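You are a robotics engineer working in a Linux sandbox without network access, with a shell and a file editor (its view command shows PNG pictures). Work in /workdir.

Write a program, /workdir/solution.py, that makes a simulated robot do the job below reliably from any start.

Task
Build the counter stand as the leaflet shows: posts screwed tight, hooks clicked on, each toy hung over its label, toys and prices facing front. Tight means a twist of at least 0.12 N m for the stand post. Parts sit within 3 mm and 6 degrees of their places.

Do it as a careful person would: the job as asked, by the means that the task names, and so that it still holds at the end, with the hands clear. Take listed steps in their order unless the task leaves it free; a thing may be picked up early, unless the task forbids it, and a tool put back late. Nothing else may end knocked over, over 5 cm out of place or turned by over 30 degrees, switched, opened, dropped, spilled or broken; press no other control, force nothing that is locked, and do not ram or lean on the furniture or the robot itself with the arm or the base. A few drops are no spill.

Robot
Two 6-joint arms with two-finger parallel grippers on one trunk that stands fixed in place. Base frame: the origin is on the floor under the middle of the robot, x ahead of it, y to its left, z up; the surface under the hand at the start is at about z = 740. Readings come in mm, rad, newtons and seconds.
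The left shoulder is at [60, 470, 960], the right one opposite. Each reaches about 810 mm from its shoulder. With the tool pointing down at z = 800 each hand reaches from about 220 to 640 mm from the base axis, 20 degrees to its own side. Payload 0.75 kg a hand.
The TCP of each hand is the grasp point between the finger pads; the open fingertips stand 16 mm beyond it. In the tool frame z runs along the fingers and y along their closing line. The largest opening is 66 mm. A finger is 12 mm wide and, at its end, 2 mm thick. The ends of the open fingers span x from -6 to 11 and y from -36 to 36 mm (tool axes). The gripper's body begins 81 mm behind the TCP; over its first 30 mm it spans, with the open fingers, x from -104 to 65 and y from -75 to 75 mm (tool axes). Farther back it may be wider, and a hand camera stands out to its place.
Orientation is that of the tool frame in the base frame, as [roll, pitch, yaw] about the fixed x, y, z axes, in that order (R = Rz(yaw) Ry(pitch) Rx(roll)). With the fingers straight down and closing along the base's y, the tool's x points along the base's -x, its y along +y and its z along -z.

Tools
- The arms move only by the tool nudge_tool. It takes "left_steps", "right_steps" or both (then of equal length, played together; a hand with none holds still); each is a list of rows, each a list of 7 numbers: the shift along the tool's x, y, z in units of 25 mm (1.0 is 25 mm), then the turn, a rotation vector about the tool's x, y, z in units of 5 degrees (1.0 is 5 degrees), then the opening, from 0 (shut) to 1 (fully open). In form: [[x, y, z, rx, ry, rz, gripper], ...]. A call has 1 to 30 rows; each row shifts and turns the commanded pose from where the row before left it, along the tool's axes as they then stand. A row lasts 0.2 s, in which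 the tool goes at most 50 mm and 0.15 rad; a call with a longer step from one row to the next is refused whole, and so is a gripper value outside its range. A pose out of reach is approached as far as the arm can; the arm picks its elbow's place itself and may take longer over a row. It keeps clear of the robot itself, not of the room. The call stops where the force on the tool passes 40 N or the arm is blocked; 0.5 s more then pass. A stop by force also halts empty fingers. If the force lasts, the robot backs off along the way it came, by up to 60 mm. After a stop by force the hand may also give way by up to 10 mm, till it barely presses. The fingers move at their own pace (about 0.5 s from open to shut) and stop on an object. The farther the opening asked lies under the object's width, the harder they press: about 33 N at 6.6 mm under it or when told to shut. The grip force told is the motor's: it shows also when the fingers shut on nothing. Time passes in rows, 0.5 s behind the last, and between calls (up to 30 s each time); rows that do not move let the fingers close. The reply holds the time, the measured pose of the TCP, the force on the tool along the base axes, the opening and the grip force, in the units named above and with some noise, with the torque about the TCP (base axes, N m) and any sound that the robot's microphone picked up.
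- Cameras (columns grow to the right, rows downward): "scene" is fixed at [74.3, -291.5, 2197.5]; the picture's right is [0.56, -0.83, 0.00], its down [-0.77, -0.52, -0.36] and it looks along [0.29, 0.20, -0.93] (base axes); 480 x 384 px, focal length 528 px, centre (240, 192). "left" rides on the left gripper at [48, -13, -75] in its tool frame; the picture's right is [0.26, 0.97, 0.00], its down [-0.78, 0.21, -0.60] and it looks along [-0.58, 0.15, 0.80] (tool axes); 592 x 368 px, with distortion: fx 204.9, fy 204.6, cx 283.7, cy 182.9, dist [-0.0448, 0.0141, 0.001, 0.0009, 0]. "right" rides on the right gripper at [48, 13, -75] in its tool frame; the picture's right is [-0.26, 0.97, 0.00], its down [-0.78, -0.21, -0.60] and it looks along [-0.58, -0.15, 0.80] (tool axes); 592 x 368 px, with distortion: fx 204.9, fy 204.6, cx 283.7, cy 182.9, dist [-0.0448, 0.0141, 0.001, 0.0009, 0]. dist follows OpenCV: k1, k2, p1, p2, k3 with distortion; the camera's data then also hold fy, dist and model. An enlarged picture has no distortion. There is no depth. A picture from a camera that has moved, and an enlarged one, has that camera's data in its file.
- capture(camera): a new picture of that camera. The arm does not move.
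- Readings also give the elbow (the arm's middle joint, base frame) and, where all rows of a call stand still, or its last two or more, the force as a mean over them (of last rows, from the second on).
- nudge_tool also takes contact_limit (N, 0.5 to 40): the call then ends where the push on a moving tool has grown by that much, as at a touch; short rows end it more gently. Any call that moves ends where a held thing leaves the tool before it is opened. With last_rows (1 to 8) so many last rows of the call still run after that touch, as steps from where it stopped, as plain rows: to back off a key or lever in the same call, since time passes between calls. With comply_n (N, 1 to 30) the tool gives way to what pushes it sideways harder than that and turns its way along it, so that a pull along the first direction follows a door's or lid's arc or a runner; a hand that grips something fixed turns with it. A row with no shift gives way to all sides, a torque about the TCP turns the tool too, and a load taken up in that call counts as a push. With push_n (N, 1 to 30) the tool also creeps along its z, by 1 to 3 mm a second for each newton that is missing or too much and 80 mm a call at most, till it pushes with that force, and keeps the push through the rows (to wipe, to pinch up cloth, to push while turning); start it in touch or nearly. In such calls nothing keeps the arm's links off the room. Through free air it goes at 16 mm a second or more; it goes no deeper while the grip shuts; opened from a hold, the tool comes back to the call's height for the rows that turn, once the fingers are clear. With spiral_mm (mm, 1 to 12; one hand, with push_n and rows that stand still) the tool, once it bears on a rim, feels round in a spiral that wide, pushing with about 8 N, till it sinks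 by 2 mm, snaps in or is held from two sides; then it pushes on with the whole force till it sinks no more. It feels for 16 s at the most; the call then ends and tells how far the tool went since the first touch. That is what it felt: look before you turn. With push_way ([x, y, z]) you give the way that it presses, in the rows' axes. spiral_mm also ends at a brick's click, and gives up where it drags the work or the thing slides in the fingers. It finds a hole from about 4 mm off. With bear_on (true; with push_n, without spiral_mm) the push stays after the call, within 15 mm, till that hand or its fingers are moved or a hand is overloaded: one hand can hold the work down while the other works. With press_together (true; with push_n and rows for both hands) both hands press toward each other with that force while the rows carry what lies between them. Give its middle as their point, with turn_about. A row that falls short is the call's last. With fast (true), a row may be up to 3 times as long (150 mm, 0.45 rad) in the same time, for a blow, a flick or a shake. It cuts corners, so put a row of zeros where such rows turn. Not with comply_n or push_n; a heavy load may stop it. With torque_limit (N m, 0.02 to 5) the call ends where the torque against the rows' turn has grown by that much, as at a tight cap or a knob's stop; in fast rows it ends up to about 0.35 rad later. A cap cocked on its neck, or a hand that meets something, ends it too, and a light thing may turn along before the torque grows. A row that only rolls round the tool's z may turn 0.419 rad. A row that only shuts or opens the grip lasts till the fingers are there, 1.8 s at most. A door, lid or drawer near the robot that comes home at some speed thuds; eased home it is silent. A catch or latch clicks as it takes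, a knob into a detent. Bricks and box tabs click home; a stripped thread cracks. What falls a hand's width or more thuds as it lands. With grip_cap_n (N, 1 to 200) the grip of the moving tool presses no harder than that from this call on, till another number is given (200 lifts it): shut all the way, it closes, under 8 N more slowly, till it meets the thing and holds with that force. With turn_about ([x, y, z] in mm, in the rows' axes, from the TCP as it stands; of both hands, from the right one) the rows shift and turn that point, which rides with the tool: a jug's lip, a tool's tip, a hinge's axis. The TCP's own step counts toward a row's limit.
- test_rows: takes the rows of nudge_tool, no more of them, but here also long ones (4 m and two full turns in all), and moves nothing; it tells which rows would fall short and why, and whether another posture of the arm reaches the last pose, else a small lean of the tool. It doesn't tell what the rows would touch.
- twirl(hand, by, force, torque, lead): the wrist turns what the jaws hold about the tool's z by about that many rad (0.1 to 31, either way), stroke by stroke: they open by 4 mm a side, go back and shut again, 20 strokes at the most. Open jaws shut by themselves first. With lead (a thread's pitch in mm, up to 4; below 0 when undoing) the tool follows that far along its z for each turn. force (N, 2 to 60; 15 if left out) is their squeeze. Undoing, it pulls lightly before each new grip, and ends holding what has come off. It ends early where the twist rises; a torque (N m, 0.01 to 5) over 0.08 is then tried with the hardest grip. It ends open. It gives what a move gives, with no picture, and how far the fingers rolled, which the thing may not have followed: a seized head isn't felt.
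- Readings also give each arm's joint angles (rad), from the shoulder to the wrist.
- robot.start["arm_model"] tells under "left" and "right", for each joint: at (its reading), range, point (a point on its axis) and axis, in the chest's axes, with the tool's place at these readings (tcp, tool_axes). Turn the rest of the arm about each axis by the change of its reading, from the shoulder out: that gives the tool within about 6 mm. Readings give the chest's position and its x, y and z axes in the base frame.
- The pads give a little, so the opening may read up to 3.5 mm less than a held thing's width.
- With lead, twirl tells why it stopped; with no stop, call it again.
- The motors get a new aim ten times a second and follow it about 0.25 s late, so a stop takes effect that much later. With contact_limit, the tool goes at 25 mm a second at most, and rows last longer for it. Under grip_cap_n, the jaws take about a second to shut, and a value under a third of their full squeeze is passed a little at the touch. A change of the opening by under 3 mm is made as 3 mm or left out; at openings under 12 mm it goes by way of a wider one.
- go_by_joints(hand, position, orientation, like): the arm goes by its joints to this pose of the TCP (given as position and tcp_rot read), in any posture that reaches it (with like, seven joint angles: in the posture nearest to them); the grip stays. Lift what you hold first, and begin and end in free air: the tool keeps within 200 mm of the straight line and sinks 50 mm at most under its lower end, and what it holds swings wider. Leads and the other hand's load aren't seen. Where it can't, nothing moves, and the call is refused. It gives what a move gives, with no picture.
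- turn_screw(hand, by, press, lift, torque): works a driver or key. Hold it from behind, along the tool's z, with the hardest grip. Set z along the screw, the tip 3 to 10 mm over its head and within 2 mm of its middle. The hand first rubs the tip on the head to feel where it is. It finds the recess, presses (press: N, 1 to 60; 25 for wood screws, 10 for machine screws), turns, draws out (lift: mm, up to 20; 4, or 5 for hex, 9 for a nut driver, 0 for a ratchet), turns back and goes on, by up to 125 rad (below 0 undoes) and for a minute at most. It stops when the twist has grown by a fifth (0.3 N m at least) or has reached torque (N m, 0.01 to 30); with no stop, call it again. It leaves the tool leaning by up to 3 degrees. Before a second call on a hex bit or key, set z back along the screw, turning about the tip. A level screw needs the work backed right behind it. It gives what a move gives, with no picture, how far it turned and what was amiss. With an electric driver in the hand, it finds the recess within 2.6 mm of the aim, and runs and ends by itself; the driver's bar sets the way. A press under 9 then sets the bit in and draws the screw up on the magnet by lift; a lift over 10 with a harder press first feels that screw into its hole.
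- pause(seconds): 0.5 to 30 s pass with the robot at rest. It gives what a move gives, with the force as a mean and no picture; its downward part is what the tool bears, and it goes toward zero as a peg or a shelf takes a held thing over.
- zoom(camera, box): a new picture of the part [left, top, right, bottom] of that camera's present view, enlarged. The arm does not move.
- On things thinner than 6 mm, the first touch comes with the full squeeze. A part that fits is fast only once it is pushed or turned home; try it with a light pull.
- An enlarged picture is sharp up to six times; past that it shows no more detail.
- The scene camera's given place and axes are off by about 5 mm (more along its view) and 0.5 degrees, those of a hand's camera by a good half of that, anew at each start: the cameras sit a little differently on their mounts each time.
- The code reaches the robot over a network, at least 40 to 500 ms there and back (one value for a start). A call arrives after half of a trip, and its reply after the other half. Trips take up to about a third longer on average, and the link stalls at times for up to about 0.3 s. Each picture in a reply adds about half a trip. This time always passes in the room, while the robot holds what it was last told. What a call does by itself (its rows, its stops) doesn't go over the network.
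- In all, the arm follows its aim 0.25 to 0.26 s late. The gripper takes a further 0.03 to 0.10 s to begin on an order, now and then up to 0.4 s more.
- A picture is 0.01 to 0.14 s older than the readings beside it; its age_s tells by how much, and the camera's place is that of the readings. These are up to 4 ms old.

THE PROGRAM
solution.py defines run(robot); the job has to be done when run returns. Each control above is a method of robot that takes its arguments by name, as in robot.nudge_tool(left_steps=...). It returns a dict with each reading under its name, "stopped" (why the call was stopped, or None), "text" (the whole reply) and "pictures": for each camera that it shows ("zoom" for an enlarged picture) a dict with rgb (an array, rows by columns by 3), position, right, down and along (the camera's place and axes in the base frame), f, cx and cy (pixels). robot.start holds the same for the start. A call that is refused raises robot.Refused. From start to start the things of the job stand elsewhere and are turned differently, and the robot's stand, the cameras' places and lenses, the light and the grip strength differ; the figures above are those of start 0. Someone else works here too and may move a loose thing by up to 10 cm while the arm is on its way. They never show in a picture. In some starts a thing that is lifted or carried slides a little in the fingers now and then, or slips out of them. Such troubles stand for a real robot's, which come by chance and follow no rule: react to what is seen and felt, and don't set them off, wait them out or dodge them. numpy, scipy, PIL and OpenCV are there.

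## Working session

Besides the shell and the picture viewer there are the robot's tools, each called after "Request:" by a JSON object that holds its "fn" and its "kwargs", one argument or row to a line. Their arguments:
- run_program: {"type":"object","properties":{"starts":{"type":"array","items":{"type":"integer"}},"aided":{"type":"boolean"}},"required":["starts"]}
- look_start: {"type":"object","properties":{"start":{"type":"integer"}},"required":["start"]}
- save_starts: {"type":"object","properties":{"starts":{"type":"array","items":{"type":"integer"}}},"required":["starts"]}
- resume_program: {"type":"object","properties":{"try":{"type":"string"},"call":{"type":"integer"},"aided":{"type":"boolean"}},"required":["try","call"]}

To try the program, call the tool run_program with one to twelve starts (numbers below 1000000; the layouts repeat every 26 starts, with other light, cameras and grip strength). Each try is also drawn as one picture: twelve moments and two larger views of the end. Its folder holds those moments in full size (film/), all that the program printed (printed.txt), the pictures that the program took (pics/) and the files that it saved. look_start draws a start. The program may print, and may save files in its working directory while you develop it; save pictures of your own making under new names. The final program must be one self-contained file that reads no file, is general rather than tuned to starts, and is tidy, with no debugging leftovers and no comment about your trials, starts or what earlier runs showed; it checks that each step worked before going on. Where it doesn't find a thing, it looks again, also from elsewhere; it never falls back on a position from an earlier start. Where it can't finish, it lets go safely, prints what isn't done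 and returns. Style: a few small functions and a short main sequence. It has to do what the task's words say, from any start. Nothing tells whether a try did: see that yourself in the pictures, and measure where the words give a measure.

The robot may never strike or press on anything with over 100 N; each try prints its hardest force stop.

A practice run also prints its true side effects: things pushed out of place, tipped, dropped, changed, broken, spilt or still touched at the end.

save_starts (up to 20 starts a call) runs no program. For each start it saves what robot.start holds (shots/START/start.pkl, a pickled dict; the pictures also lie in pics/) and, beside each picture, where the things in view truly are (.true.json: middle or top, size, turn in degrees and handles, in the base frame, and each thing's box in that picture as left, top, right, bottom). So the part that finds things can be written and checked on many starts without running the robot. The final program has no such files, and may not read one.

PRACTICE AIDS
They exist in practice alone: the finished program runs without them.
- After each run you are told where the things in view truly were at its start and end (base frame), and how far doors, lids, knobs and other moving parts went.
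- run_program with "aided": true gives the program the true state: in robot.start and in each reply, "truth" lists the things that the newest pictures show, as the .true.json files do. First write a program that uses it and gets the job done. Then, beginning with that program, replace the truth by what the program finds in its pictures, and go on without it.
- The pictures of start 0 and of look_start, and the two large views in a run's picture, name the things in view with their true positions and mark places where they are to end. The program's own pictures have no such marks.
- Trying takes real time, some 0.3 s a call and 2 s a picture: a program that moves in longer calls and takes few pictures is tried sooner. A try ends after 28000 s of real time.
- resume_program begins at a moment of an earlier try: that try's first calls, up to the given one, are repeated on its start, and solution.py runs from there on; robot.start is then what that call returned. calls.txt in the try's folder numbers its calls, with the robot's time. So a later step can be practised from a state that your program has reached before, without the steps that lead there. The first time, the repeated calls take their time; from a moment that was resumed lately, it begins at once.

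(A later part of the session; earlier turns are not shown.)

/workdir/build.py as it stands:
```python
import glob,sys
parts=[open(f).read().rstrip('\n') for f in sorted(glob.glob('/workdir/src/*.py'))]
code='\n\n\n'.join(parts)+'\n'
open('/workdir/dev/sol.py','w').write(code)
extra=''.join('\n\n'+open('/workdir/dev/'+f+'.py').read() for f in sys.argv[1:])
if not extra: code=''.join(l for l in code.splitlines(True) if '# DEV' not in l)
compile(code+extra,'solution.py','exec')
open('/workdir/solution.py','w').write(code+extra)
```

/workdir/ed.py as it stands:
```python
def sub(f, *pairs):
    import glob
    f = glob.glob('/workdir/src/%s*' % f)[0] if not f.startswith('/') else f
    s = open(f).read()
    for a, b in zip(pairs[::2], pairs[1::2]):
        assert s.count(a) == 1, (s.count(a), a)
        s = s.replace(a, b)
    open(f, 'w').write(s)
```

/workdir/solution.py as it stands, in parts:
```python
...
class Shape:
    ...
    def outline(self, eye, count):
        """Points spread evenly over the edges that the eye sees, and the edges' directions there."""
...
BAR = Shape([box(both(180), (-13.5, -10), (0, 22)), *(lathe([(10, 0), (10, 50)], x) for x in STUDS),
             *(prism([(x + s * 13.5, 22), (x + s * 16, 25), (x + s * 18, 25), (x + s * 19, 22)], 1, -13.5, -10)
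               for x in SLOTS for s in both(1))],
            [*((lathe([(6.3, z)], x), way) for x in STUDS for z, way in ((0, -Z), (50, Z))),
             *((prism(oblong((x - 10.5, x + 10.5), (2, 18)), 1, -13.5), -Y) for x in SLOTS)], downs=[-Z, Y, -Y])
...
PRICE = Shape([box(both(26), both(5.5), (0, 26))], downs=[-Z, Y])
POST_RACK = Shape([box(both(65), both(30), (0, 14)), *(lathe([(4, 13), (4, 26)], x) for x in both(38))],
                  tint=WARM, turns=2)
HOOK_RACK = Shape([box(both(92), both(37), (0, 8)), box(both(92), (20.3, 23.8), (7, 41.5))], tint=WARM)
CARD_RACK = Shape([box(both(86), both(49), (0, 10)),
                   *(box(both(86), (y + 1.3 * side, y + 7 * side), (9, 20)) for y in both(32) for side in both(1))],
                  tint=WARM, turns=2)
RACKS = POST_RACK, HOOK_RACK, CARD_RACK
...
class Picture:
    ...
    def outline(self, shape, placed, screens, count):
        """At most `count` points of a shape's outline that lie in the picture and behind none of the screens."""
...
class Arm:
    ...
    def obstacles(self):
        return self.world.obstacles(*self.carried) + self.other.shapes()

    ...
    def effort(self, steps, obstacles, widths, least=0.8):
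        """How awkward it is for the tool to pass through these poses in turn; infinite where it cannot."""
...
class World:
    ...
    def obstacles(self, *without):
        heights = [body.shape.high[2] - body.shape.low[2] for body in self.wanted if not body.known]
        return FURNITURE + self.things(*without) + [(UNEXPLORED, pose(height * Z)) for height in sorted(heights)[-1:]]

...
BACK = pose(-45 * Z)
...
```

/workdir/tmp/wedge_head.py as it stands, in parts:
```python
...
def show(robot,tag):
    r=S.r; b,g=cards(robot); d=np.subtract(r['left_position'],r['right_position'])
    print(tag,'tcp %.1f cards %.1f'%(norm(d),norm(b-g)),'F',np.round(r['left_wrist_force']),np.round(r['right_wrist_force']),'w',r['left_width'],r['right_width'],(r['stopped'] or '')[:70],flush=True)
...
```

```bash
cd /workdir; PYTHONPATH=. python - <<'EOF'
from ed import sub
sub('20', "RACKS = POST_RACK, HOOK_RACK, CARD_RACK", "RACKS = CARD_RACK, HOOK_RACK, POST_RACK")
sub('65', "CONVINCING = {PRICE: 0.55, BAR: 0.55, POST_RACK: 0.66, HOOK_RACK: 0.66, CARD_RACK: 0.36}  # Shares of the outline.",
 "CONVINCING = {PRICE: 0.55, BAR: 0.55} | dict.fromkeys(RACKS, 0.36)  # How much of the outline has to show.")
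sub('87', '''    costs = np.array([[arm.effort([tools[0] @ BACK, tools[0], tools[0] @ finish], world.obstacles(base, post), opening, 4),
''','''    first_steps = [tools[0] @ BACK, tools[0], tools[0] @ finish, tools[0] @ finish @ BACK]
    costs = np.array([[arm.effort(first_steps, world.obstacles(base, post), opening, 4),
''')
EOF
python build.py dbg x e1; V='MISHAP|CRASH|TOW$' ./dry 13 22; rm -rf tmp/src_055; cp -r src tmp/src_055; cp solution.py tmp/solution_055.py; rm -rf runs/0[0-3]*/pics; df -h . | tail -1
```

```text
    842 TOW [21, 23, 25, 29] 4 -0.3 [549.59 -32.23] -88
13 [550. -32.] -88 -> [511. -26.] -100 902 calls 39s  A:toy  pos23s10 poHs27s7 baH hoH ho ho ho to to toH toH pr pr pr prT he NOT DONE []
    108 TOW [1, 7, 3, 3, 5, 5, 3] 28 -7.3 [675.68 172.11] 175
    123 TOW [7, 3, 7, 7, 7, 7, 7] 27 -6.8 [512.89 107.11] -176
    136 TOW [9, 9, 11, 13, 11, 15, 9] 15 -7.5 [433.7    3.95] -156
    148 TOW [13, 13, 24, 24, 22, 22, 24] 7 -2.3 [505.07 -21.63] -130
    160 TOW [26, 20, 24, 24, 24, 26] 6 -4.1 [537.66   5.49] -122
22 [676. 172.] 175 -> [455. -15.] -100 1020 calls 78s  A:head A:toy  A:pric A:pric A:barHTTTTT pos31s13 poHs36s16 ba ho ho ho ho to toH toH toH prH pr pr pr heH NOT DONE []
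/dev/vda        252G   35G   47G  44% /
```

Request:
{"fn": "run_program", "kwargs": {
  "starts": [146,147,148,149,150,151,152,153,154,155,156,157]
}}

```text
start 146: the program ran to its end; ended at 3069 s after 1415 calls; force stops 0; side effects: none; picture: runs/055_start146/film.png
truly, at the start (base frame, mm): stand base middle [559.0, 52.0, 752.0], turned -94.0 degrees; hook bar middle [417.0, -204.0, 765.0], turned -98.0 degrees; yellow toy card middle [481.0, 473.0, 751.0], turned -117.0 degrees; blue toy card middle [298.0, 345.0, 751.0], turned -27.0 degrees; green toy card middle [507.0, 318.0, 751.0], turned -83.0 degrees; pink toy card middle [701.0, 492.0, 751.0], turned 58.0 degrees; price ticket holder middle [297.0, -367.0, 753.0], turned -84.0 degrees; price ticket holder middle [618.0, -439.0, 753.0], turned 18.0 degrees; price ticket holder middle [471.0, -465.0, 753.0], turned 177.0 degrees; price ticket holder middle [333.0, -269.0, 753.0], turned 38.0 degrees; header sign middle [331.0, 46.0, 770.0], turned -87.0 degrees; stand post middle [665.0, 384.0, 864.0], turned -112.0 degrees; stand post middle [637.0, 313.0, 864.0], turned -112.0 degrees; display hook middle [557.0, -244.0, 782.0], turned -73.0 degrees; display hook middle [571.0, -288.0, 782.0], turned -73.0 degrees; display hook middle [584.0, -332.0, 782.0], turned -73.0 degrees
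truly, at the end (base frame, mm): stand base middle [515.0, 64.0, 752.0], turned -81.0 degrees; hook bar middle [554.0, 70.0, 917.0], turned -81.0 degrees; yellow toy card middle [483.0, 188.0, 853.0], turned -81.0 degrees; blue toy card middle [497.0, 104.0, 853.0], turned -81.0 degrees; green toy card middle [509.0, 20.0, 853.0], turned -81.0 degrees; pink toy card middle [522.0, -64.0, 853.0], turned -81.0 degrees; price ticket holder middle [445.0, 181.0, 940.0], turned -81.0 degrees; price ticket holder middle [471.0, 14.0, 940.0], turned -81.0 degrees; price ticket holder middle [484.0, -70.0, 940.0], turned -81.0 degrees; price ticket holder middle [457.0, 98.0, 940.0], turned -81.0 degrees; header sign middle [557.0, 70.0, 977.0], turned -81.0 degrees; stand post middle [583.0, -100.0, 862.0], turned 119.0 degrees; stand post middle [530.0, 240.0, 862.0], turned -118.0 degrees; display hook middle [487.0, 188.0, 918.0], turned -81.0 degrees; display hook middle [500.0, 104.0, 918.0], turned -81.0 degrees; display hook middle [513.0, 20.0, 918.0], turned -81.0 degrees
Mishap: the hook does not click on
Mishap: the hook is not where it was
Mishap: the right arm cannot follow a straight line here
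The stand is built.

start 147: the program ran to its end; ended at 2775 s after 1242 calls; force stops 0; side effects: none; picture: runs/055_start147/film.png
truly, at the start (base frame, mm): stand base middle [533.0, 124.0, 752.0], turned 89.0 degrees; hook bar middle [424.0, 114.0, 765.0], turned -91.0 degrees; yellow toy card middle [432.0, 638.0, 751.0], turned 143.0 degrees; blue toy card middle [329.0, 337.0, 756.0], turned 39.0 degrees; green toy card middle [753.0, 276.0, 751.0], turned -95.0 degrees; pink toy card middle [496.0, 500.0, 751.0], turned -13.0 degrees; price ticket holder middle [408.0, -401.0, 753.0], turned -116.0 degrees; price ticket holder middle [384.0, -74.0, 753.0], turned 88.0 degrees; price ticket holder middle [354.0, 40.0, 753.0], turned -77.0 degrees; price ticket holder middle [552.0, -383.0, 753.0], turned -88.0 degrees; header sign middle [308.0, 64.0, 770.0], turned -88.0 degrees; stand post middle [585.0, 463.0, 864.0], turned -90.0 degrees; stand post middle [585.0, 387.0, 864.0], turned -90.0 degrees; display hook middle [593.0, -85.0, 750.0], turned -168.0 degrees; display hook middle [597.0, -214.0, 782.0], turned -75.0 degrees; display hook middle [609.0, -259.0, 782.0], turned -75.0 degrees
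truly, at the end (base frame, mm): stand base middle [503.0, 99.0, 752.0], turned -78.0 degrees; hook bar middle [542.0, 108.0, 917.0], turned -78.0 degrees; yellow toy card middle [432.0, 638.0, 751.0], turned 143.0 degrees; blue toy card middle [354.0, -127.0, 754.0], turned 105.0 degrees; green toy card middle [753.0, 276.0, 751.0], turned -95.0 degrees; pink toy card middle [496.0, 500.0, 751.0], turned -13.0 degrees; price ticket holder middle [408.0, -401.0, 753.0], turned -116.0 degrees; price ticket holder middle [385.0, -74.0, 753.0], turned 88.0 degrees; price ticket holder middle [526.0, 597.0, 753.0], turned -19.0 degrees; price ticket holder middle [552.0, -383.0, 753.0], turned -88.0 degrees; header sign middle [625.0, 577.0, 770.0], turned 132.0 degrees; stand post middle [581.0, -60.0, 862.0], turned -96.0 degrees; stand post middle [508.0, 276.0, 862.0], turned -95.0 degrees; display hook middle [374.0, -281.0, 750.0], turned 92.0 degrees; display hook middle [597.0, -214.0, 782.0], turned -75.0 degrees; display hook middle [609.0, -259.0, 782.0], turned -75.0 degrees
Mishap: the bar does not sit in its seat
Mishap: stopped in row 9 (left hand): the held thing left the tool; the commanded pose is now the measured one
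Mishap: the bar is not where it was
Mishap: the bar is not where it was
Mishap: the bar is not where it was
Mishap: the bar is not where it was
Mishap: the left hand is held up
Not done: bar, hook, hook, hook, hook, toy card, toy card, toy card, toy card, price holder, price holder, price holder, price holder, header

start 148: the program ran to its end; ended at 2472 s after 1420 calls; force stops 0; side effects: none; picture: runs/055_start148/film.png
truly, at the start (base frame, mm): stand base middle [467.0, -68.0, 752.0], turned -92.0 degrees; hook bar middle [362.0, -100.0, 765.0], turned -89.0 degrees; yellow toy card middle [639.0, 280.0, 751.0], turned 165.0 degrees; blue toy card middle [286.0, 266.0, 757.0], turned 156.0 degrees; green toy card middle [632.0, 70.0, 751.0], turned 96.0 degrees; pink toy card middle [430.0, 312.0, 751.0], turned -138.0 degrees; price ticket holder middle [355.0, -343.0, 753.0], turned 50.0 degrees; price ticket holder middle [405.0, -422.0, 753.0], turned -83.0 degrees; price ticket holder middle [633.0, -166.0, 753.0], turned 49.0 degrees; price ticket holder middle [252.0, -369.0, 753.0], turned -119.0 degrees; header sign middle [263.0, -77.0, 770.0], turned 97.0 degrees; stand post middle [535.0, 313.0, 864.0], turned -90.0 degrees; stand post middle [535.0, 237.0, 864.0], turned -90.0 degrees; display hook middle [559.0, -326.0, 782.0], turned -95.0 degrees; display hook middle [555.0, -372.0, 782.0], turned -95.0 degrees; display hook middle [551.0, -418.0, 782.0], turned -95.0 degrees
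truly, at the end (base frame, mm): stand base middle [464.0, -64.0, 752.0], turned -91.0 degrees; hook bar middle [504.0, -65.0, 917.0], turned -91.0 degrees; yellow toy card middle [453.0, 63.0, 853.0], turned -91.0 degrees; blue toy card middle [454.0, -22.0, 853.0], turned -91.0 degrees; green toy card middle [450.0, -107.0, 853.0], turned -91.0 degrees; pink toy card middle [450.0, -191.0, 853.0], turned -91.0 degrees; price ticket holder middle [412.0, -106.0, 940.0], turned -91.0 degrees; price ticket holder middle [414.0, 64.0, 940.0], turned -91.0 degrees; price ticket holder middle [411.0, -190.0, 940.0], turned -91.0 degrees; price ticket holder middle [413.0, -22.0, 940.0], turned -91.0 degrees; header sign middle [506.0, -65.0, 977.0], turned 89.0 degrees; stand post middle [504.0, -237.0, 862.0], turned 177.0 degrees; stand post middle [508.0, 107.0, 862.0], turned -110.0 degrees; display hook middle [457.0, 63.0, 918.0], turned -91.0 degrees; display hook middle [456.0, -22.0, 918.0], turned -91.0 degrees; display hook middle [455.0, -107.0, 918.0], turned -91.0 degrees
Mishap: the hook is not where it was
Mishap: the toy card is not where it was
Mishap: stopped in row 4 (left hand): the held thing left the tool; the commanded pose is now the measured one
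The stand is built.

start 149: the program ran to its end; ended at 2704 s after 1463 calls; force stops 0; side effects: none; picture: runs/055_start149/film.png
truly, at the start (base frame, mm): stand base middle [531.0, 7.0, 752.0], turned 87.0 degrees; hook bar middle [394.0, -27.0, 765.0], turned 89.0 degrees; yellow toy card middle [465.0, 281.0, 751.0], turned -106.0 degrees; blue toy card middle [480.0, 499.0, 751.0], turned -47.0 degrees; green toy card middle [259.0, 384.0, 754.0], turned -76.0 degrees; pink toy card middle [277.0, 470.0, 754.0], turned -160.0 degrees; price ticket holder middle [320.0, -31.0, 753.0], turned -109.0 degrees; price ticket holder middle [385.0, -298.0, 753.0], turned -45.0 degrees; price ticket holder middle [316.0, -424.0, 753.0], turned -3.0 degrees; price ticket holder middle [314.0, -182.0, 753.0], turned 132.0 degrees; header sign middle [260.0, 41.0, 770.0], turned -88.0 degrees; stand post middle [609.0, 359.0, 864.0], turned -107.0 degrees; stand post middle [587.0, 286.0, 864.0], turned -107.0 degrees; display hook middle [573.0, -234.0, 766.0], turned 103.0 degrees; display hook middle [525.0, -305.0, 782.0], turned -96.0 degrees; display hook middle [520.0, -351.0, 782.0], turned -96.0 degrees
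truly, at the end (base frame, mm): stand base middle [455.0, 34.0, 752.0], turned -103.0 degrees; hook bar middle [494.0, 25.0, 917.0], turned -103.0 degrees; yellow toy card middle [473.0, 161.0, 853.0], turned -103.0 degrees; blue toy card middle [454.0, 78.0, 853.0], turned -102.0 degrees; green toy card middle [433.0, -5.0, 853.0], turned -102.0 degrees; pink toy card middle [414.0, -87.0, 853.0], turned -103.0 degrees; price ticket holder middle [377.0, -79.0, 940.0], turned -103.0 degrees; price ticket holder middle [414.0, 87.0, 940.0], turned -103.0 degrees; price ticket holder middle [396.0, 3.0, 940.0], turned -102.0 degrees; price ticket holder middle [434.0, 170.0, 940.0], turned -103.0 degrees; header sign middle [497.0, 24.0, 977.0], turned 77.0 degrees; stand post middle [458.0, -143.0, 862.0], turned 176.0 degrees; stand post middle [535.0, 192.0, 862.0], turned -123.0 degrees; display hook middle [418.0, -88.0, 918.0], turned -103.0 degrees; display hook middle [476.0, 161.0, 917.0], turned -103.0 degrees; display hook middle [457.0, 77.0, 917.0], turned -103.0 degrees
Mishap: the toy card is not where it was
Mishap: the toy card is not where it was
The stand is built.

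start 150: the program ran to its end; ended at 2695 s after 1522 calls; force stops 0; side effects: none; picture: runs/055_start150/film.png
truly, at the start (base frame, mm): stand base middle [564.0, 37.0, 752.0], turned -89.0 degrees; hook bar middle [429.0, 98.0, 765.0], turned -97.0 degrees; yellow toy card middle [380.0, 555.0, 751.0], turned -67.0 degrees; blue toy card middle [318.0, 330.0, 755.0], turned -25.0 degrees; green toy card middle [581.0, 505.0, 751.0], turned -165.0 degrees; pink toy card middle [566.0, 320.0, 751.0], turned -85.0 degrees; price ticket holder middle [386.0, -396.0, 753.0], turned -51.0 degrees; price ticket holder middle [414.0, -307.0, 753.0], turned -72.0 degrees; price ticket holder middle [556.0, -429.0, 753.0], turned 155.0 degrees; price ticket holder middle [332.0, -364.0, 753.0], turned 92.0 degrees; header sign middle [308.0, -52.0, 770.0], turned 82.0 degrees; stand post middle [708.0, 299.0, 864.0], turned -105.0 degrees; stand post middle [688.0, 226.0, 864.0], turned -105.0 degrees; display hook middle [581.0, -203.0, 782.0], turned -102.0 degrees; display hook middle [571.0, -248.0, 782.0], turned -102.0 degrees; display hook middle [561.0, -293.0, 782.0], turned -102.0 degrees
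truly, at the end (base frame, mm): stand base middle [525.0, 58.0, 752.0], turned -77.0 degrees; hook bar middle [564.0, 67.0, 917.0], turned -77.0 degrees; yellow toy card middle [485.0, 179.0, 853.0], turned -78.0 degrees; blue toy card middle [506.0, 97.0, 853.0], turned -77.0 degrees; green toy card middle [524.0, 14.0, 853.0], turned -77.0 degrees; pink toy card middle [541.0, -69.0, 853.0], turned -78.0 degrees; price ticket holder middle [466.0, 88.0, 940.0], turned -77.0 degrees; price ticket holder middle [448.0, 171.0, 940.0], turned -77.0 degrees; price ticket holder middle [503.0, -77.0, 940.0], turned -78.0 degrees; price ticket holder middle [485.0, 6.0, 940.0], turned -78.0 degrees; header sign middle [567.0, 67.0, 977.0], turned 103.0 degrees; stand post middle [604.0, -101.0, 862.0], turned 163.0 degrees; stand post middle [529.0, 235.0, 862.0], turned -165.0 degrees; display hook middle [489.0, 180.0, 918.0], turned -77.0 degrees; display hook middle [508.0, 98.0, 918.0], turned -78.0 degrees; display hook middle [526.0, 15.0, 918.0], turned -78.0 degrees
Mishap: the post is not where it was
Mishap: no hand gets at the base
Mishap: no hand gets at the base
Mishap: stopped in row 10 (left hand): the held thing left the tool; the commanded pose is now the measured one
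The stand is built.

start 151: the program ran to its end; ended at 2758 s after 1360 calls; force stops 0; side effects: none; picture: runs/055_start151/film.png
truly, at the start (base frame, mm): stand base middle [525.0, -50.0, 752.0], turned -90.0 degrees; hook bar middle [410.0, -50.0, 765.0], turned -90.0 degrees; yellow toy card middle [685.0, 230.0, 751.0], turned -174.0 degrees; blue toy card middle [386.0, 428.0, 752.0], turned 34.0 degrees; green toy card middle [271.0, 207.0, 751.0], turned 92.0 degrees; pink toy card middle [458.0, 420.0, 751.0], turned 150.0 degrees; price ticket holder middle [329.0, -289.0, 753.0], turned -174.0 degrees; price ticket holder middle [392.0, -362.0, 753.0], turned -170.0 degrees; price ticket holder middle [455.0, -449.0, 753.0], turned 139.0 degrees; price ticket holder middle [630.0, -227.0, 753.0], turned 57.0 degrees; header sign middle [322.0, -50.0, 770.0], turned -90.0 degrees; stand post middle [585.0, 313.0, 864.0], turned -90.0 degrees; stand post middle [585.0, 237.0, 864.0], turned -90.0 degrees; display hook middle [556.0, -316.0, 782.0], turned -90.0 degrees; display hook middle [556.0, -362.0, 782.0], turned -90.0 degrees; display hook middle [556.0, -408.0, 782.0], turned -90.0 degrees
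truly, at the end (base frame, mm): stand base middle [498.0, -58.0, 752.0], turned -98.0 degrees; hook bar middle [538.0, -64.0, 917.0], turned -98.0 degrees; yellow toy card middle [505.0, 70.0, 853.0], turned -98.0 degrees; blue toy card middle [492.0, -14.0, 853.0], turned -98.0 degrees; green toy card middle [479.0, -98.0, 853.0], turned -97.0 degrees; pink toy card middle [468.0, -183.0, 853.0], turned -98.0 degrees; price ticket holder middle [465.0, 75.0, 940.0], turned -98.0 degrees; price ticket holder middle [442.0, -93.0, 940.0], turned -98.0 degrees; price ticket holder middle [429.0, -177.0, 940.0], turned -97.0 degrees; price ticket holder middle [453.0, -8.0, 940.0], turned -98.0 degrees; header sign middle [540.0, -64.0, 977.0], turned -98.0 degrees; stand post middle [515.0, -234.0, 862.0], turned 38.0 degrees; stand post middle [564.0, 106.0, 862.0], turned -179.0 degrees; display hook middle [508.0, 70.0, 917.0], turned -98.0 degrees; display hook middle [496.0, -15.0, 917.0], turned -98.0 degrees; display hook middle [484.0, -99.0, 917.0], turned -98.0 degrees
Mishap: the toy card is not where it was
The stand is built.

start 152: the program ran to its end; ended at 3378 s after 1844 calls; force stops 0; side effects: none; picture: runs/055_start152/film.png
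truly, at the start (base frame, mm): stand base middle [676.0, 176.0, 752.0], turned 175.0 degrees; hook bar middle [436.0, 46.0, 765.0], turned -86.0 degrees; yellow toy card middle [446.0, 579.0, 751.0], turned -69.0 degrees; blue toy card middle [393.0, 43.0, 752.0], turned 56.0 degrees; green toy card middle [486.0, 432.0, 770.0], turned -95.0 degrees; pink toy card middle [535.0, 439.0, 751.0], turned 175.0 degrees; price ticket holder middle [582.0, -443.0, 753.0], turned -176.0 degrees; price ticket holder middle [367.0, -66.0, 753.0], turned 74.0 degrees; price ticket holder middle [413.0, -236.0, 753.0], turned 118.0 degrees; price ticket holder middle [570.0, -125.0, 753.0], turned 128.0 degrees; header sign middle [298.0, 166.0, 770.0], turned -93.0 degrees; stand post middle [623.0, 428.0, 864.0], turned -75.0 degrees; stand post middle [642.0, 354.0, 864.0], turned -75.0 degrees; display hook middle [567.0, -196.0, 782.0], turned -110.0 degrees; display hook middle [551.0, -239.0, 782.0], turned -110.0 degrees; display hook middle [535.0, -283.0, 782.0], turned -110.0 degrees
truly, at the end (base frame, mm): stand base middle [474.0, 10.0, 752.0], turned -104.0 degrees; hook bar middle [513.0, 0.0, 917.0], turned -104.0 degrees; yellow toy card middle [495.0, 136.0, 853.0], turned -104.0 degrees; blue toy card middle [474.0, 54.0, 853.0], turned -104.0 degrees; green toy card middle [451.0, -28.0, 853.0], turned -104.0 degrees; pink toy card middle [431.0, -111.0, 853.0], turned -105.0 degrees; price ticket holder middle [393.0, -101.0, 940.0], turned -104.0 degrees; price ticket holder middle [436.0, 63.0, 940.0], turned -104.0 degrees; price ticket holder middle [457.0, 146.0, 940.0], turned -104.0 degrees; price ticket holder middle [415.0, -18.0, 940.0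], turned -104.0 degrees; header sign middle [515.0, 0.0, 977.0], turned 76.0 degrees; stand post middle [473.0, -167.0, 862.0], turned -84.0 degrees; stand post middle [558.0, 166.0, 862.0], turned -85.0 degrees; display hook middle [498.0, 135.0, 918.0], turned -104.0 degrees; display hook middle [477.0, 53.0, 918.0], turned -104.0 degrees; display hook middle [456.0, -29.0, 918.0], turned -104.0 degrees
Mishap: stopped in row 23 (left hand): the held thing left the tool; the commanded pose is now the measured one
Mishap: the left arm cannot follow a straight line here
The stand is built.

start 153: the program ran to its end; ended at 2561 s after 1383 calls; force stops 0; side effects: none; picture: runs/055_start153/film.png
truly, at the start (base frame, mm): stand base middle [540.0, 36.0, 752.0], turned -92.0 degrees; hook bar middle [408.0, 76.0, 765.0], turned -90.0 degrees; yellow toy card middle [288.0, 486.0, 751.0], turned -91.0 degrees; blue toy card middle [535.0, 563.0, 751.0], turned -107.0 degrees; green toy card middle [737.0, 364.0, 751.0], turned 19.0 degrees; pink toy card middle [502.0, 308.0, 751.0], turned 91.0 degrees; price ticket holder middle [510.0, -399.0, 753.0], turned 2.0 degrees; price ticket holder middle [409.0, -220.0, 753.0], turned 115.0 degrees; price ticket holder middle [336.0, -210.0, 753.0], turned 32.0 degrees; price ticket holder middle [412.0, -362.0, 753.0], turned 107.0 degrees; header sign middle [316.0, 59.0, 770.0], turned 81.0 degrees; stand post middle [542.0, 463.0, 864.0], turned -90.0 degrees; stand post middle [542.0, 387.0, 864.0], turned -90.0 degrees; display hook middle [581.0, -162.0, 754.0], turned 88.0 degrees; display hook middle [556.0, -262.0, 782.0], turned -90.0 degrees; display hook middle [556.0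, -308.0, 782.0], turned -90.0 degrees
truly, at the end (base frame, mm): stand base middle [510.0, 48.0, 752.0], turned -82.0 degrees; hook bar middle [549.0, 54.0, 917.0], turned -82.0 degrees; yellow toy card middle [480.0, 172.0, 853.0], turned -82.0 degrees; blue toy card middle [492.0, 88.0, 853.0], turned -82.0 degrees; green toy card middle [504.0, 4.0, 853.0], turned -82.0 degrees; pink toy card middle [516.0, -80.0, 853.0], turned -81.0 degrees; price ticket holder middle [465.0, -1.0, 940.0], turned -82.0 degrees; price ticket holder middle [441.0, 166.0, 940.0], turned -82.0 degrees; price ticket holder middle [477.0, -85.0, 940.0], turned -82.0 degrees; price ticket holder middle [453.0, 82.0, 940.0], turned -82.0 degrees; header sign middle [552.0, 54.0, 977.0], turned 98.0 degrees; stand post middle [577.0, -116.0, 862.0], turned -160.0 degrees; stand post middle [526.0, 224.0, 862.0], turned -118.0 degrees; display hook middle [520.0, -79.0, 918.0], turned -82.0 degrees; display hook middle [483.0, 173.0, 918.0], turned -82.0 degrees; display hook middle [495.0, 89.0, 918.0], turned -82.0 degrees
The stand is built.

start 154: the program ran to its end; ended at 2702 s after 1382 calls; force stops 0; side effects: none; picture: runs/055_start154/film.png
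truly, at the start (base frame, mm): stand base middle [460.0, 103.0, 752.0], turned -89.0 degrees; hook bar middle [349.0, 123.0, 765.0], turned -88.0 degrees; yellow toy card middle [689.0, 194.0, 751.0], turned -61.0 degrees; blue toy card middle [425.0, 634.0, 751.0], turned -65.0 degrees; green toy card middle [463.0, 458.0, 751.0], turned -114.0 degrees; pink toy card middle [265.0, 454.0, 755.0], turned 148.0 degrees; price ticket holder middle [266.0, -364.0, 753.0], turned 100.0 degrees; price ticket holder middle [406.0, -275.0, 753.0], turned -155.0 degrees; price ticket holder middle [391.0, -134.0, 753.0], turned 151.0 degrees; price ticket holder middle [405.0, -420.0, 753.0], turned 160.0 degrees; header sign middle [297.0, 18.0, 770.0], turned 90.0 degrees; stand post middle [583.0, 492.0, 864.0], turned -91.0 degrees; stand post middle [581.0, 416.0, 864.0], turned -91.0 degrees; display hook middle [553.0, -156.0, 782.0], turned -86.0 degrees; display hook middle [557.0, -202.0, 782.0], turned -86.0 degrees; display hook middle [560.0, -248.0, 782.0], turned -86.0 degrees
truly, at the end (base frame, mm): stand base middle [464.0, 102.0, 752.0], turned -88.0 degrees; hook bar middle [504.0, 103.0, 917.0], turned -88.0 degrees; yellow toy card middle [450.0, 229.0, 853.0], turned -88.0 degrees; blue toy card middle [452.0, 144.0, 853.0], turned -88.0 degrees; green toy card middle [453.0, 59.0, 853.0], turned -88.0 degrees; pink toy card middle [457.0, -25.0, 853.0], turned -89.0 degrees; price ticket holder middle [414.0, 58.0, 940.0], turned -88.0 degrees; price ticket holder middle [411.0, 142.0, 940.0], turned -88.0 degrees; price ticket holder middle [409.0, 227.0, 940.0], turned -88.0 degrees; price ticket holder middle [417.0, -26.0, 940.0], turned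 -89.0 degrees; header sign middle [506.0, 103.0, 977.0], turned 92.0 degrees; stand post middle [511.0, -69.0, 862.0], turned -171.0 degrees; stand post middle [500.0, 275.0, 862.0], turned 155.0 degrees; display hook middle [451.0, 229.0, 917.0], turned -88.0 degrees; display hook middle [454.0, 144.0, 917.0], turned -88.0 degrees; display hook middle [457.0, 59.0, 917.0], turned -88.0 degrees
Mishap: the hook does not sit in its seat
Mishap: the hook does not sit in its seat
The stand is built.

start 155: the program ran to its end; ended at 3691 s after 1513 calls; force stops 0; side effects: none; picture: runs/055_start155/film.png
truly, at the start (base frame, mm): stand base middle [491.0, 70.0, 752.0], turned -88.0 degrees; hook bar middle [349.0, 101.0, 765.0], turned -90.0 degrees; yellow toy card middle [372.0, 595.0, 751.0], turned 137.0 degrees; blue toy card middle [474.0, 433.0, 751.0], turned -5.0 degrees; green toy card middle [446.0, 352.0, 751.0], turned 9.0 degrees; pink toy card middle [259.0, 435.0, 756.0], turned -165.0 degrees; price ticket holder middle [285.0, -331.0, 753.0], turned 135.0 degrees; price ticket holder middle [291.0, -177.0, 753.0], turned -86.0 degrees; price ticket holder middle [235.0, -210.0, 753.0], turned 131.0 degrees; price ticket holder middle [355.0, -197.0, 753.0], turned -29.0 degrees; header sign middle [263.0, 80.0, 770.0], turned -81.0 degrees; stand post middle [604.0, 391.0, 864.0], turned -107.0 degrees; stand post middle [583.0, 318.0, 864.0], turned -107.0 degrees; display hook middle [506.0, -166.0, 782.0], turned -90.0 degrees; display hook middle [506.0, -212.0, 782.0], turned -90.0 degrees; display hook middle [506.0, -258.0, 782.0], turned -90.0 degrees
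truly, at the end (base frame, mm): stand base middle [496.0, 69.0, 752.0], turned -88.0 degrees; hook bar middle [536.0, 71.0, 917.0], turned -88.0 degrees; yellow toy card middle [481.0, 197.0, 853.0], turned -89.0 degrees; blue toy card middle [483.0, 112.0, 853.0], turned -89.0 degrees; green toy card middle [486.0, 26.0, 853.0], turned -87.0 degrees; pink toy card middle [488.0, -59.0, 853.0], turned -88.0 degrees; price ticket holder middle [441.0, 195.0, 940.0], turned -88.0 degrees; price ticket holder middle [446.0, 26.0, 940.0], turned -88.0 degrees; price ticket holder middle [444.0, 110.0, 940.0], turned -88.0 degrees; price ticket holder middle [449.0, -59.0, 940.0], turned -88.0 degrees; header sign middle [539.0, 70.0, 977.0], turned -88.0 degrees; stand post middle [543.0, -101.0, 862.0], turned -132.0 degrees; stand post middle [533.0, 243.0, 862.0], turned 154.0 degrees; display hook middle [484.0, 197.0, 917.0], turned -88.0 degrees; display hook middle [492.0, -58.0, 917.0], turned -88.0 degrees; display hook middle [489.0, 27.0, 917.0], turned -88.0 degrees
Mishap: the hook is not where it was
The stand is built.

start 156: the program ran to its end; ended at 2960 s after 1400 calls; force stops 0; side effects: none; picture: runs/055_start156/film.png
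truly, at the start (base frame, mm): stand base middle [593.0, 144.0, 752.0], turned -90.0 degrees; hook bar middle [435.0, 34.0, 765.0], turned -102.0 degrees; yellow toy card middle [371.0, 299.0, 755.0], turned 34.0 degrees; blue toy card middle [445.0, 556.0, 751.0], turned -176.0 degrees; green toy card middle [764.0, 490.0, 751.0], turned 148.0 degrees; pink toy card middle [390.0, 428.0, 757.0], turned 88.0 degrees; price ticket holder middle [372.0, -354.0, 753.0], turned 169.0 degrees; price ticket holder middle [331.0, -237.0, 753.0], turned -173.0 degrees; price ticket holder middle [416.0, -282.0, 753.0], turned 46.0 degrees; price ticket holder middle [381.0, -197.0, 753.0], turned 174.0 degrees; header sign middle [292.0, 53.0, 770.0], turned -91.0 degrees; stand post middle [585.0, 463.0, 864.0], turned -90.0 degrees; stand post middle [585.0, 387.0, 864.0], turned -90.0 degrees; display hook middle [547.0, -106.0, 750.0], turned -152.0 degrees; display hook middle [573.0, -206.0, 782.0], turned -88.0 degrees; display hook middle [574.0, -252.0, 782.0], turned -88.0 degrees
truly, at the end (base frame, mm): stand base middle [473.0, 41.0, 752.0], turned -102.0 degrees; hook bar middle [512.0, 33.0, 917.0], turned -102.0 degrees; yellow toy card middle [488.0, 169.0, 853.0], turned -103.0 degrees; blue toy card middle [472.0, 85.0, 853.0], turned -102.0 degrees; green toy card middle [452.0, 2.0, 853.0], turned -101.0 degrees; pink toy card middle [434.0, -80.0, 853.0], turned -102.0 degrees; price ticket holder middle [396.0, -72.0, 940.0], turned -102.0 degrees; price ticket holder middle [432.0, 94.0, 940.0], turned -102.0 degrees; price ticket holder middle [450.0, 176.0, 940.0], turned -102.0 degrees; price ticket holder middle [413.0, 9.0, 940.0],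 turned -102.0 degrees; header sign middle [514.0, 32.0, 977.0], turned -102.0 degrees; stand post middle [478.0, -135.0, 862.0], turned -97.0 degrees; stand post middle [550.0, 201.0, 862.0], turned -104.0 degrees; display hook middle [456.0, 1.0, 918.0], turned -101.0 degrees; display hook middle [491.0, 168.0, 918.0], turned -102.0 degrees; display hook middle [474.0, 85.0, 918.0], turned -102.0 degrees
The stand is built.

start 157: the program ran to its end; ended at 3479 s after 1704 calls; force stops 0; side effects: none; picture: runs/055_start157/film.png
truly, at the start (base frame, mm): stand base middle [542.0, 37.0, 752.0], turned -80.0 degrees; hook bar middle [412.0, 102.0, 765.0], turned -91.0 degrees; yellow toy card middle [520.0, 385.0, 755.0], turned -119.0 degrees; blue toy card middle [464.0, 498.0, 758.0], turned 43.0 degrees; green toy card middle [575.0, 271.0, 751.0], turned -83.0 degrees; pink toy card middle [326.0, 353.0, 751.0], turned 88.0 degrees; price ticket holder middle [627.0, -431.0, 753.0], turned -99.0 degrees; price ticket holder middle [507.0, -310.0, 753.0], turned 109.0 degrees; price ticket holder middle [432.0, -378.0, 753.0], turned 175.0 degrees; price ticket holder middle [414.0, -224.0, 753.0], turned -153.0 degrees; header sign middle [355.0, -18.0, 770.0], turned -90.0 degrees; stand post middle [686.0, 418.0, 864.0], turned -84.0 degrees; stand post middle [694.0, 342.0, 864.0], turned -84.0 degrees; display hook middle [606.0, -216.0, 782.0], turned -90.0 degrees; display hook middle [606.0, -262.0, 782.0], turned -90.0 degrees; display hook middle [606.0, -308.0, 782.0], turned -90.0 degrees
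truly, at the end (base frame, mm): stand base middle [541.0, 37.0, 752.0], turned -81.0 degrees; hook bar middle [580.0, 43.0, 917.0], turned -81.0 degrees; yellow toy card middle [520.0, 385.0, 755.0], turned -119.0 degrees; blue toy card middle [464.0, 498.0, 758.0], turned 43.0 degrees; green toy card middle [537.0, 607.0, 751.0], turned -120.0 degrees; pink toy card middle [326.0, 353.0, 751.0], turned 88.0 degrees; price ticket holder middle [627.0, -431.0, 753.0], turned -99.0 degrees; price ticket holder middle [507.0, -310.0, 753.0], turned 109.0 degrees; price ticket holder middle [432.0, -378.0, 753.0], turned 175.0 degrees; price ticket holder middle [414.0, -224.0, 753.0], turned -153.0 degrees; header sign middle [355.0, -18.0, 770.0], turned -90.0 degrees; stand post middle [608.0, -127.0, 862.0], turned 146.0 degrees; stand post middle [557.0, 213.0, 862.0], turned -78.0 degrees; display hook middle [549.0, 182.0, 796.0], turned -143.0 degrees; display hook middle [526.0, 77.0, 918.0], turned -81.0 degrees; display hook middle [539.0, -7.0, 918.0], turned -82.0 degrees
Mishap: stopped in row 7 (left hand): the held thing left the tool; the commanded pose is now the measured one
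Mishap: the hook is nowhere to be seen
Mishap: the hook is nowhere to be seen
Mishap: the hook is nowhere to be seen
Mishap: the hook is nowhere to be seen
Mishap: the hook is nowhere to be seen
Mishap: the hook is nowhere to be seen
Not done: hook, toy card, toy card, toy card, toy card, price holder, price holder, price holder, price holder, header
```

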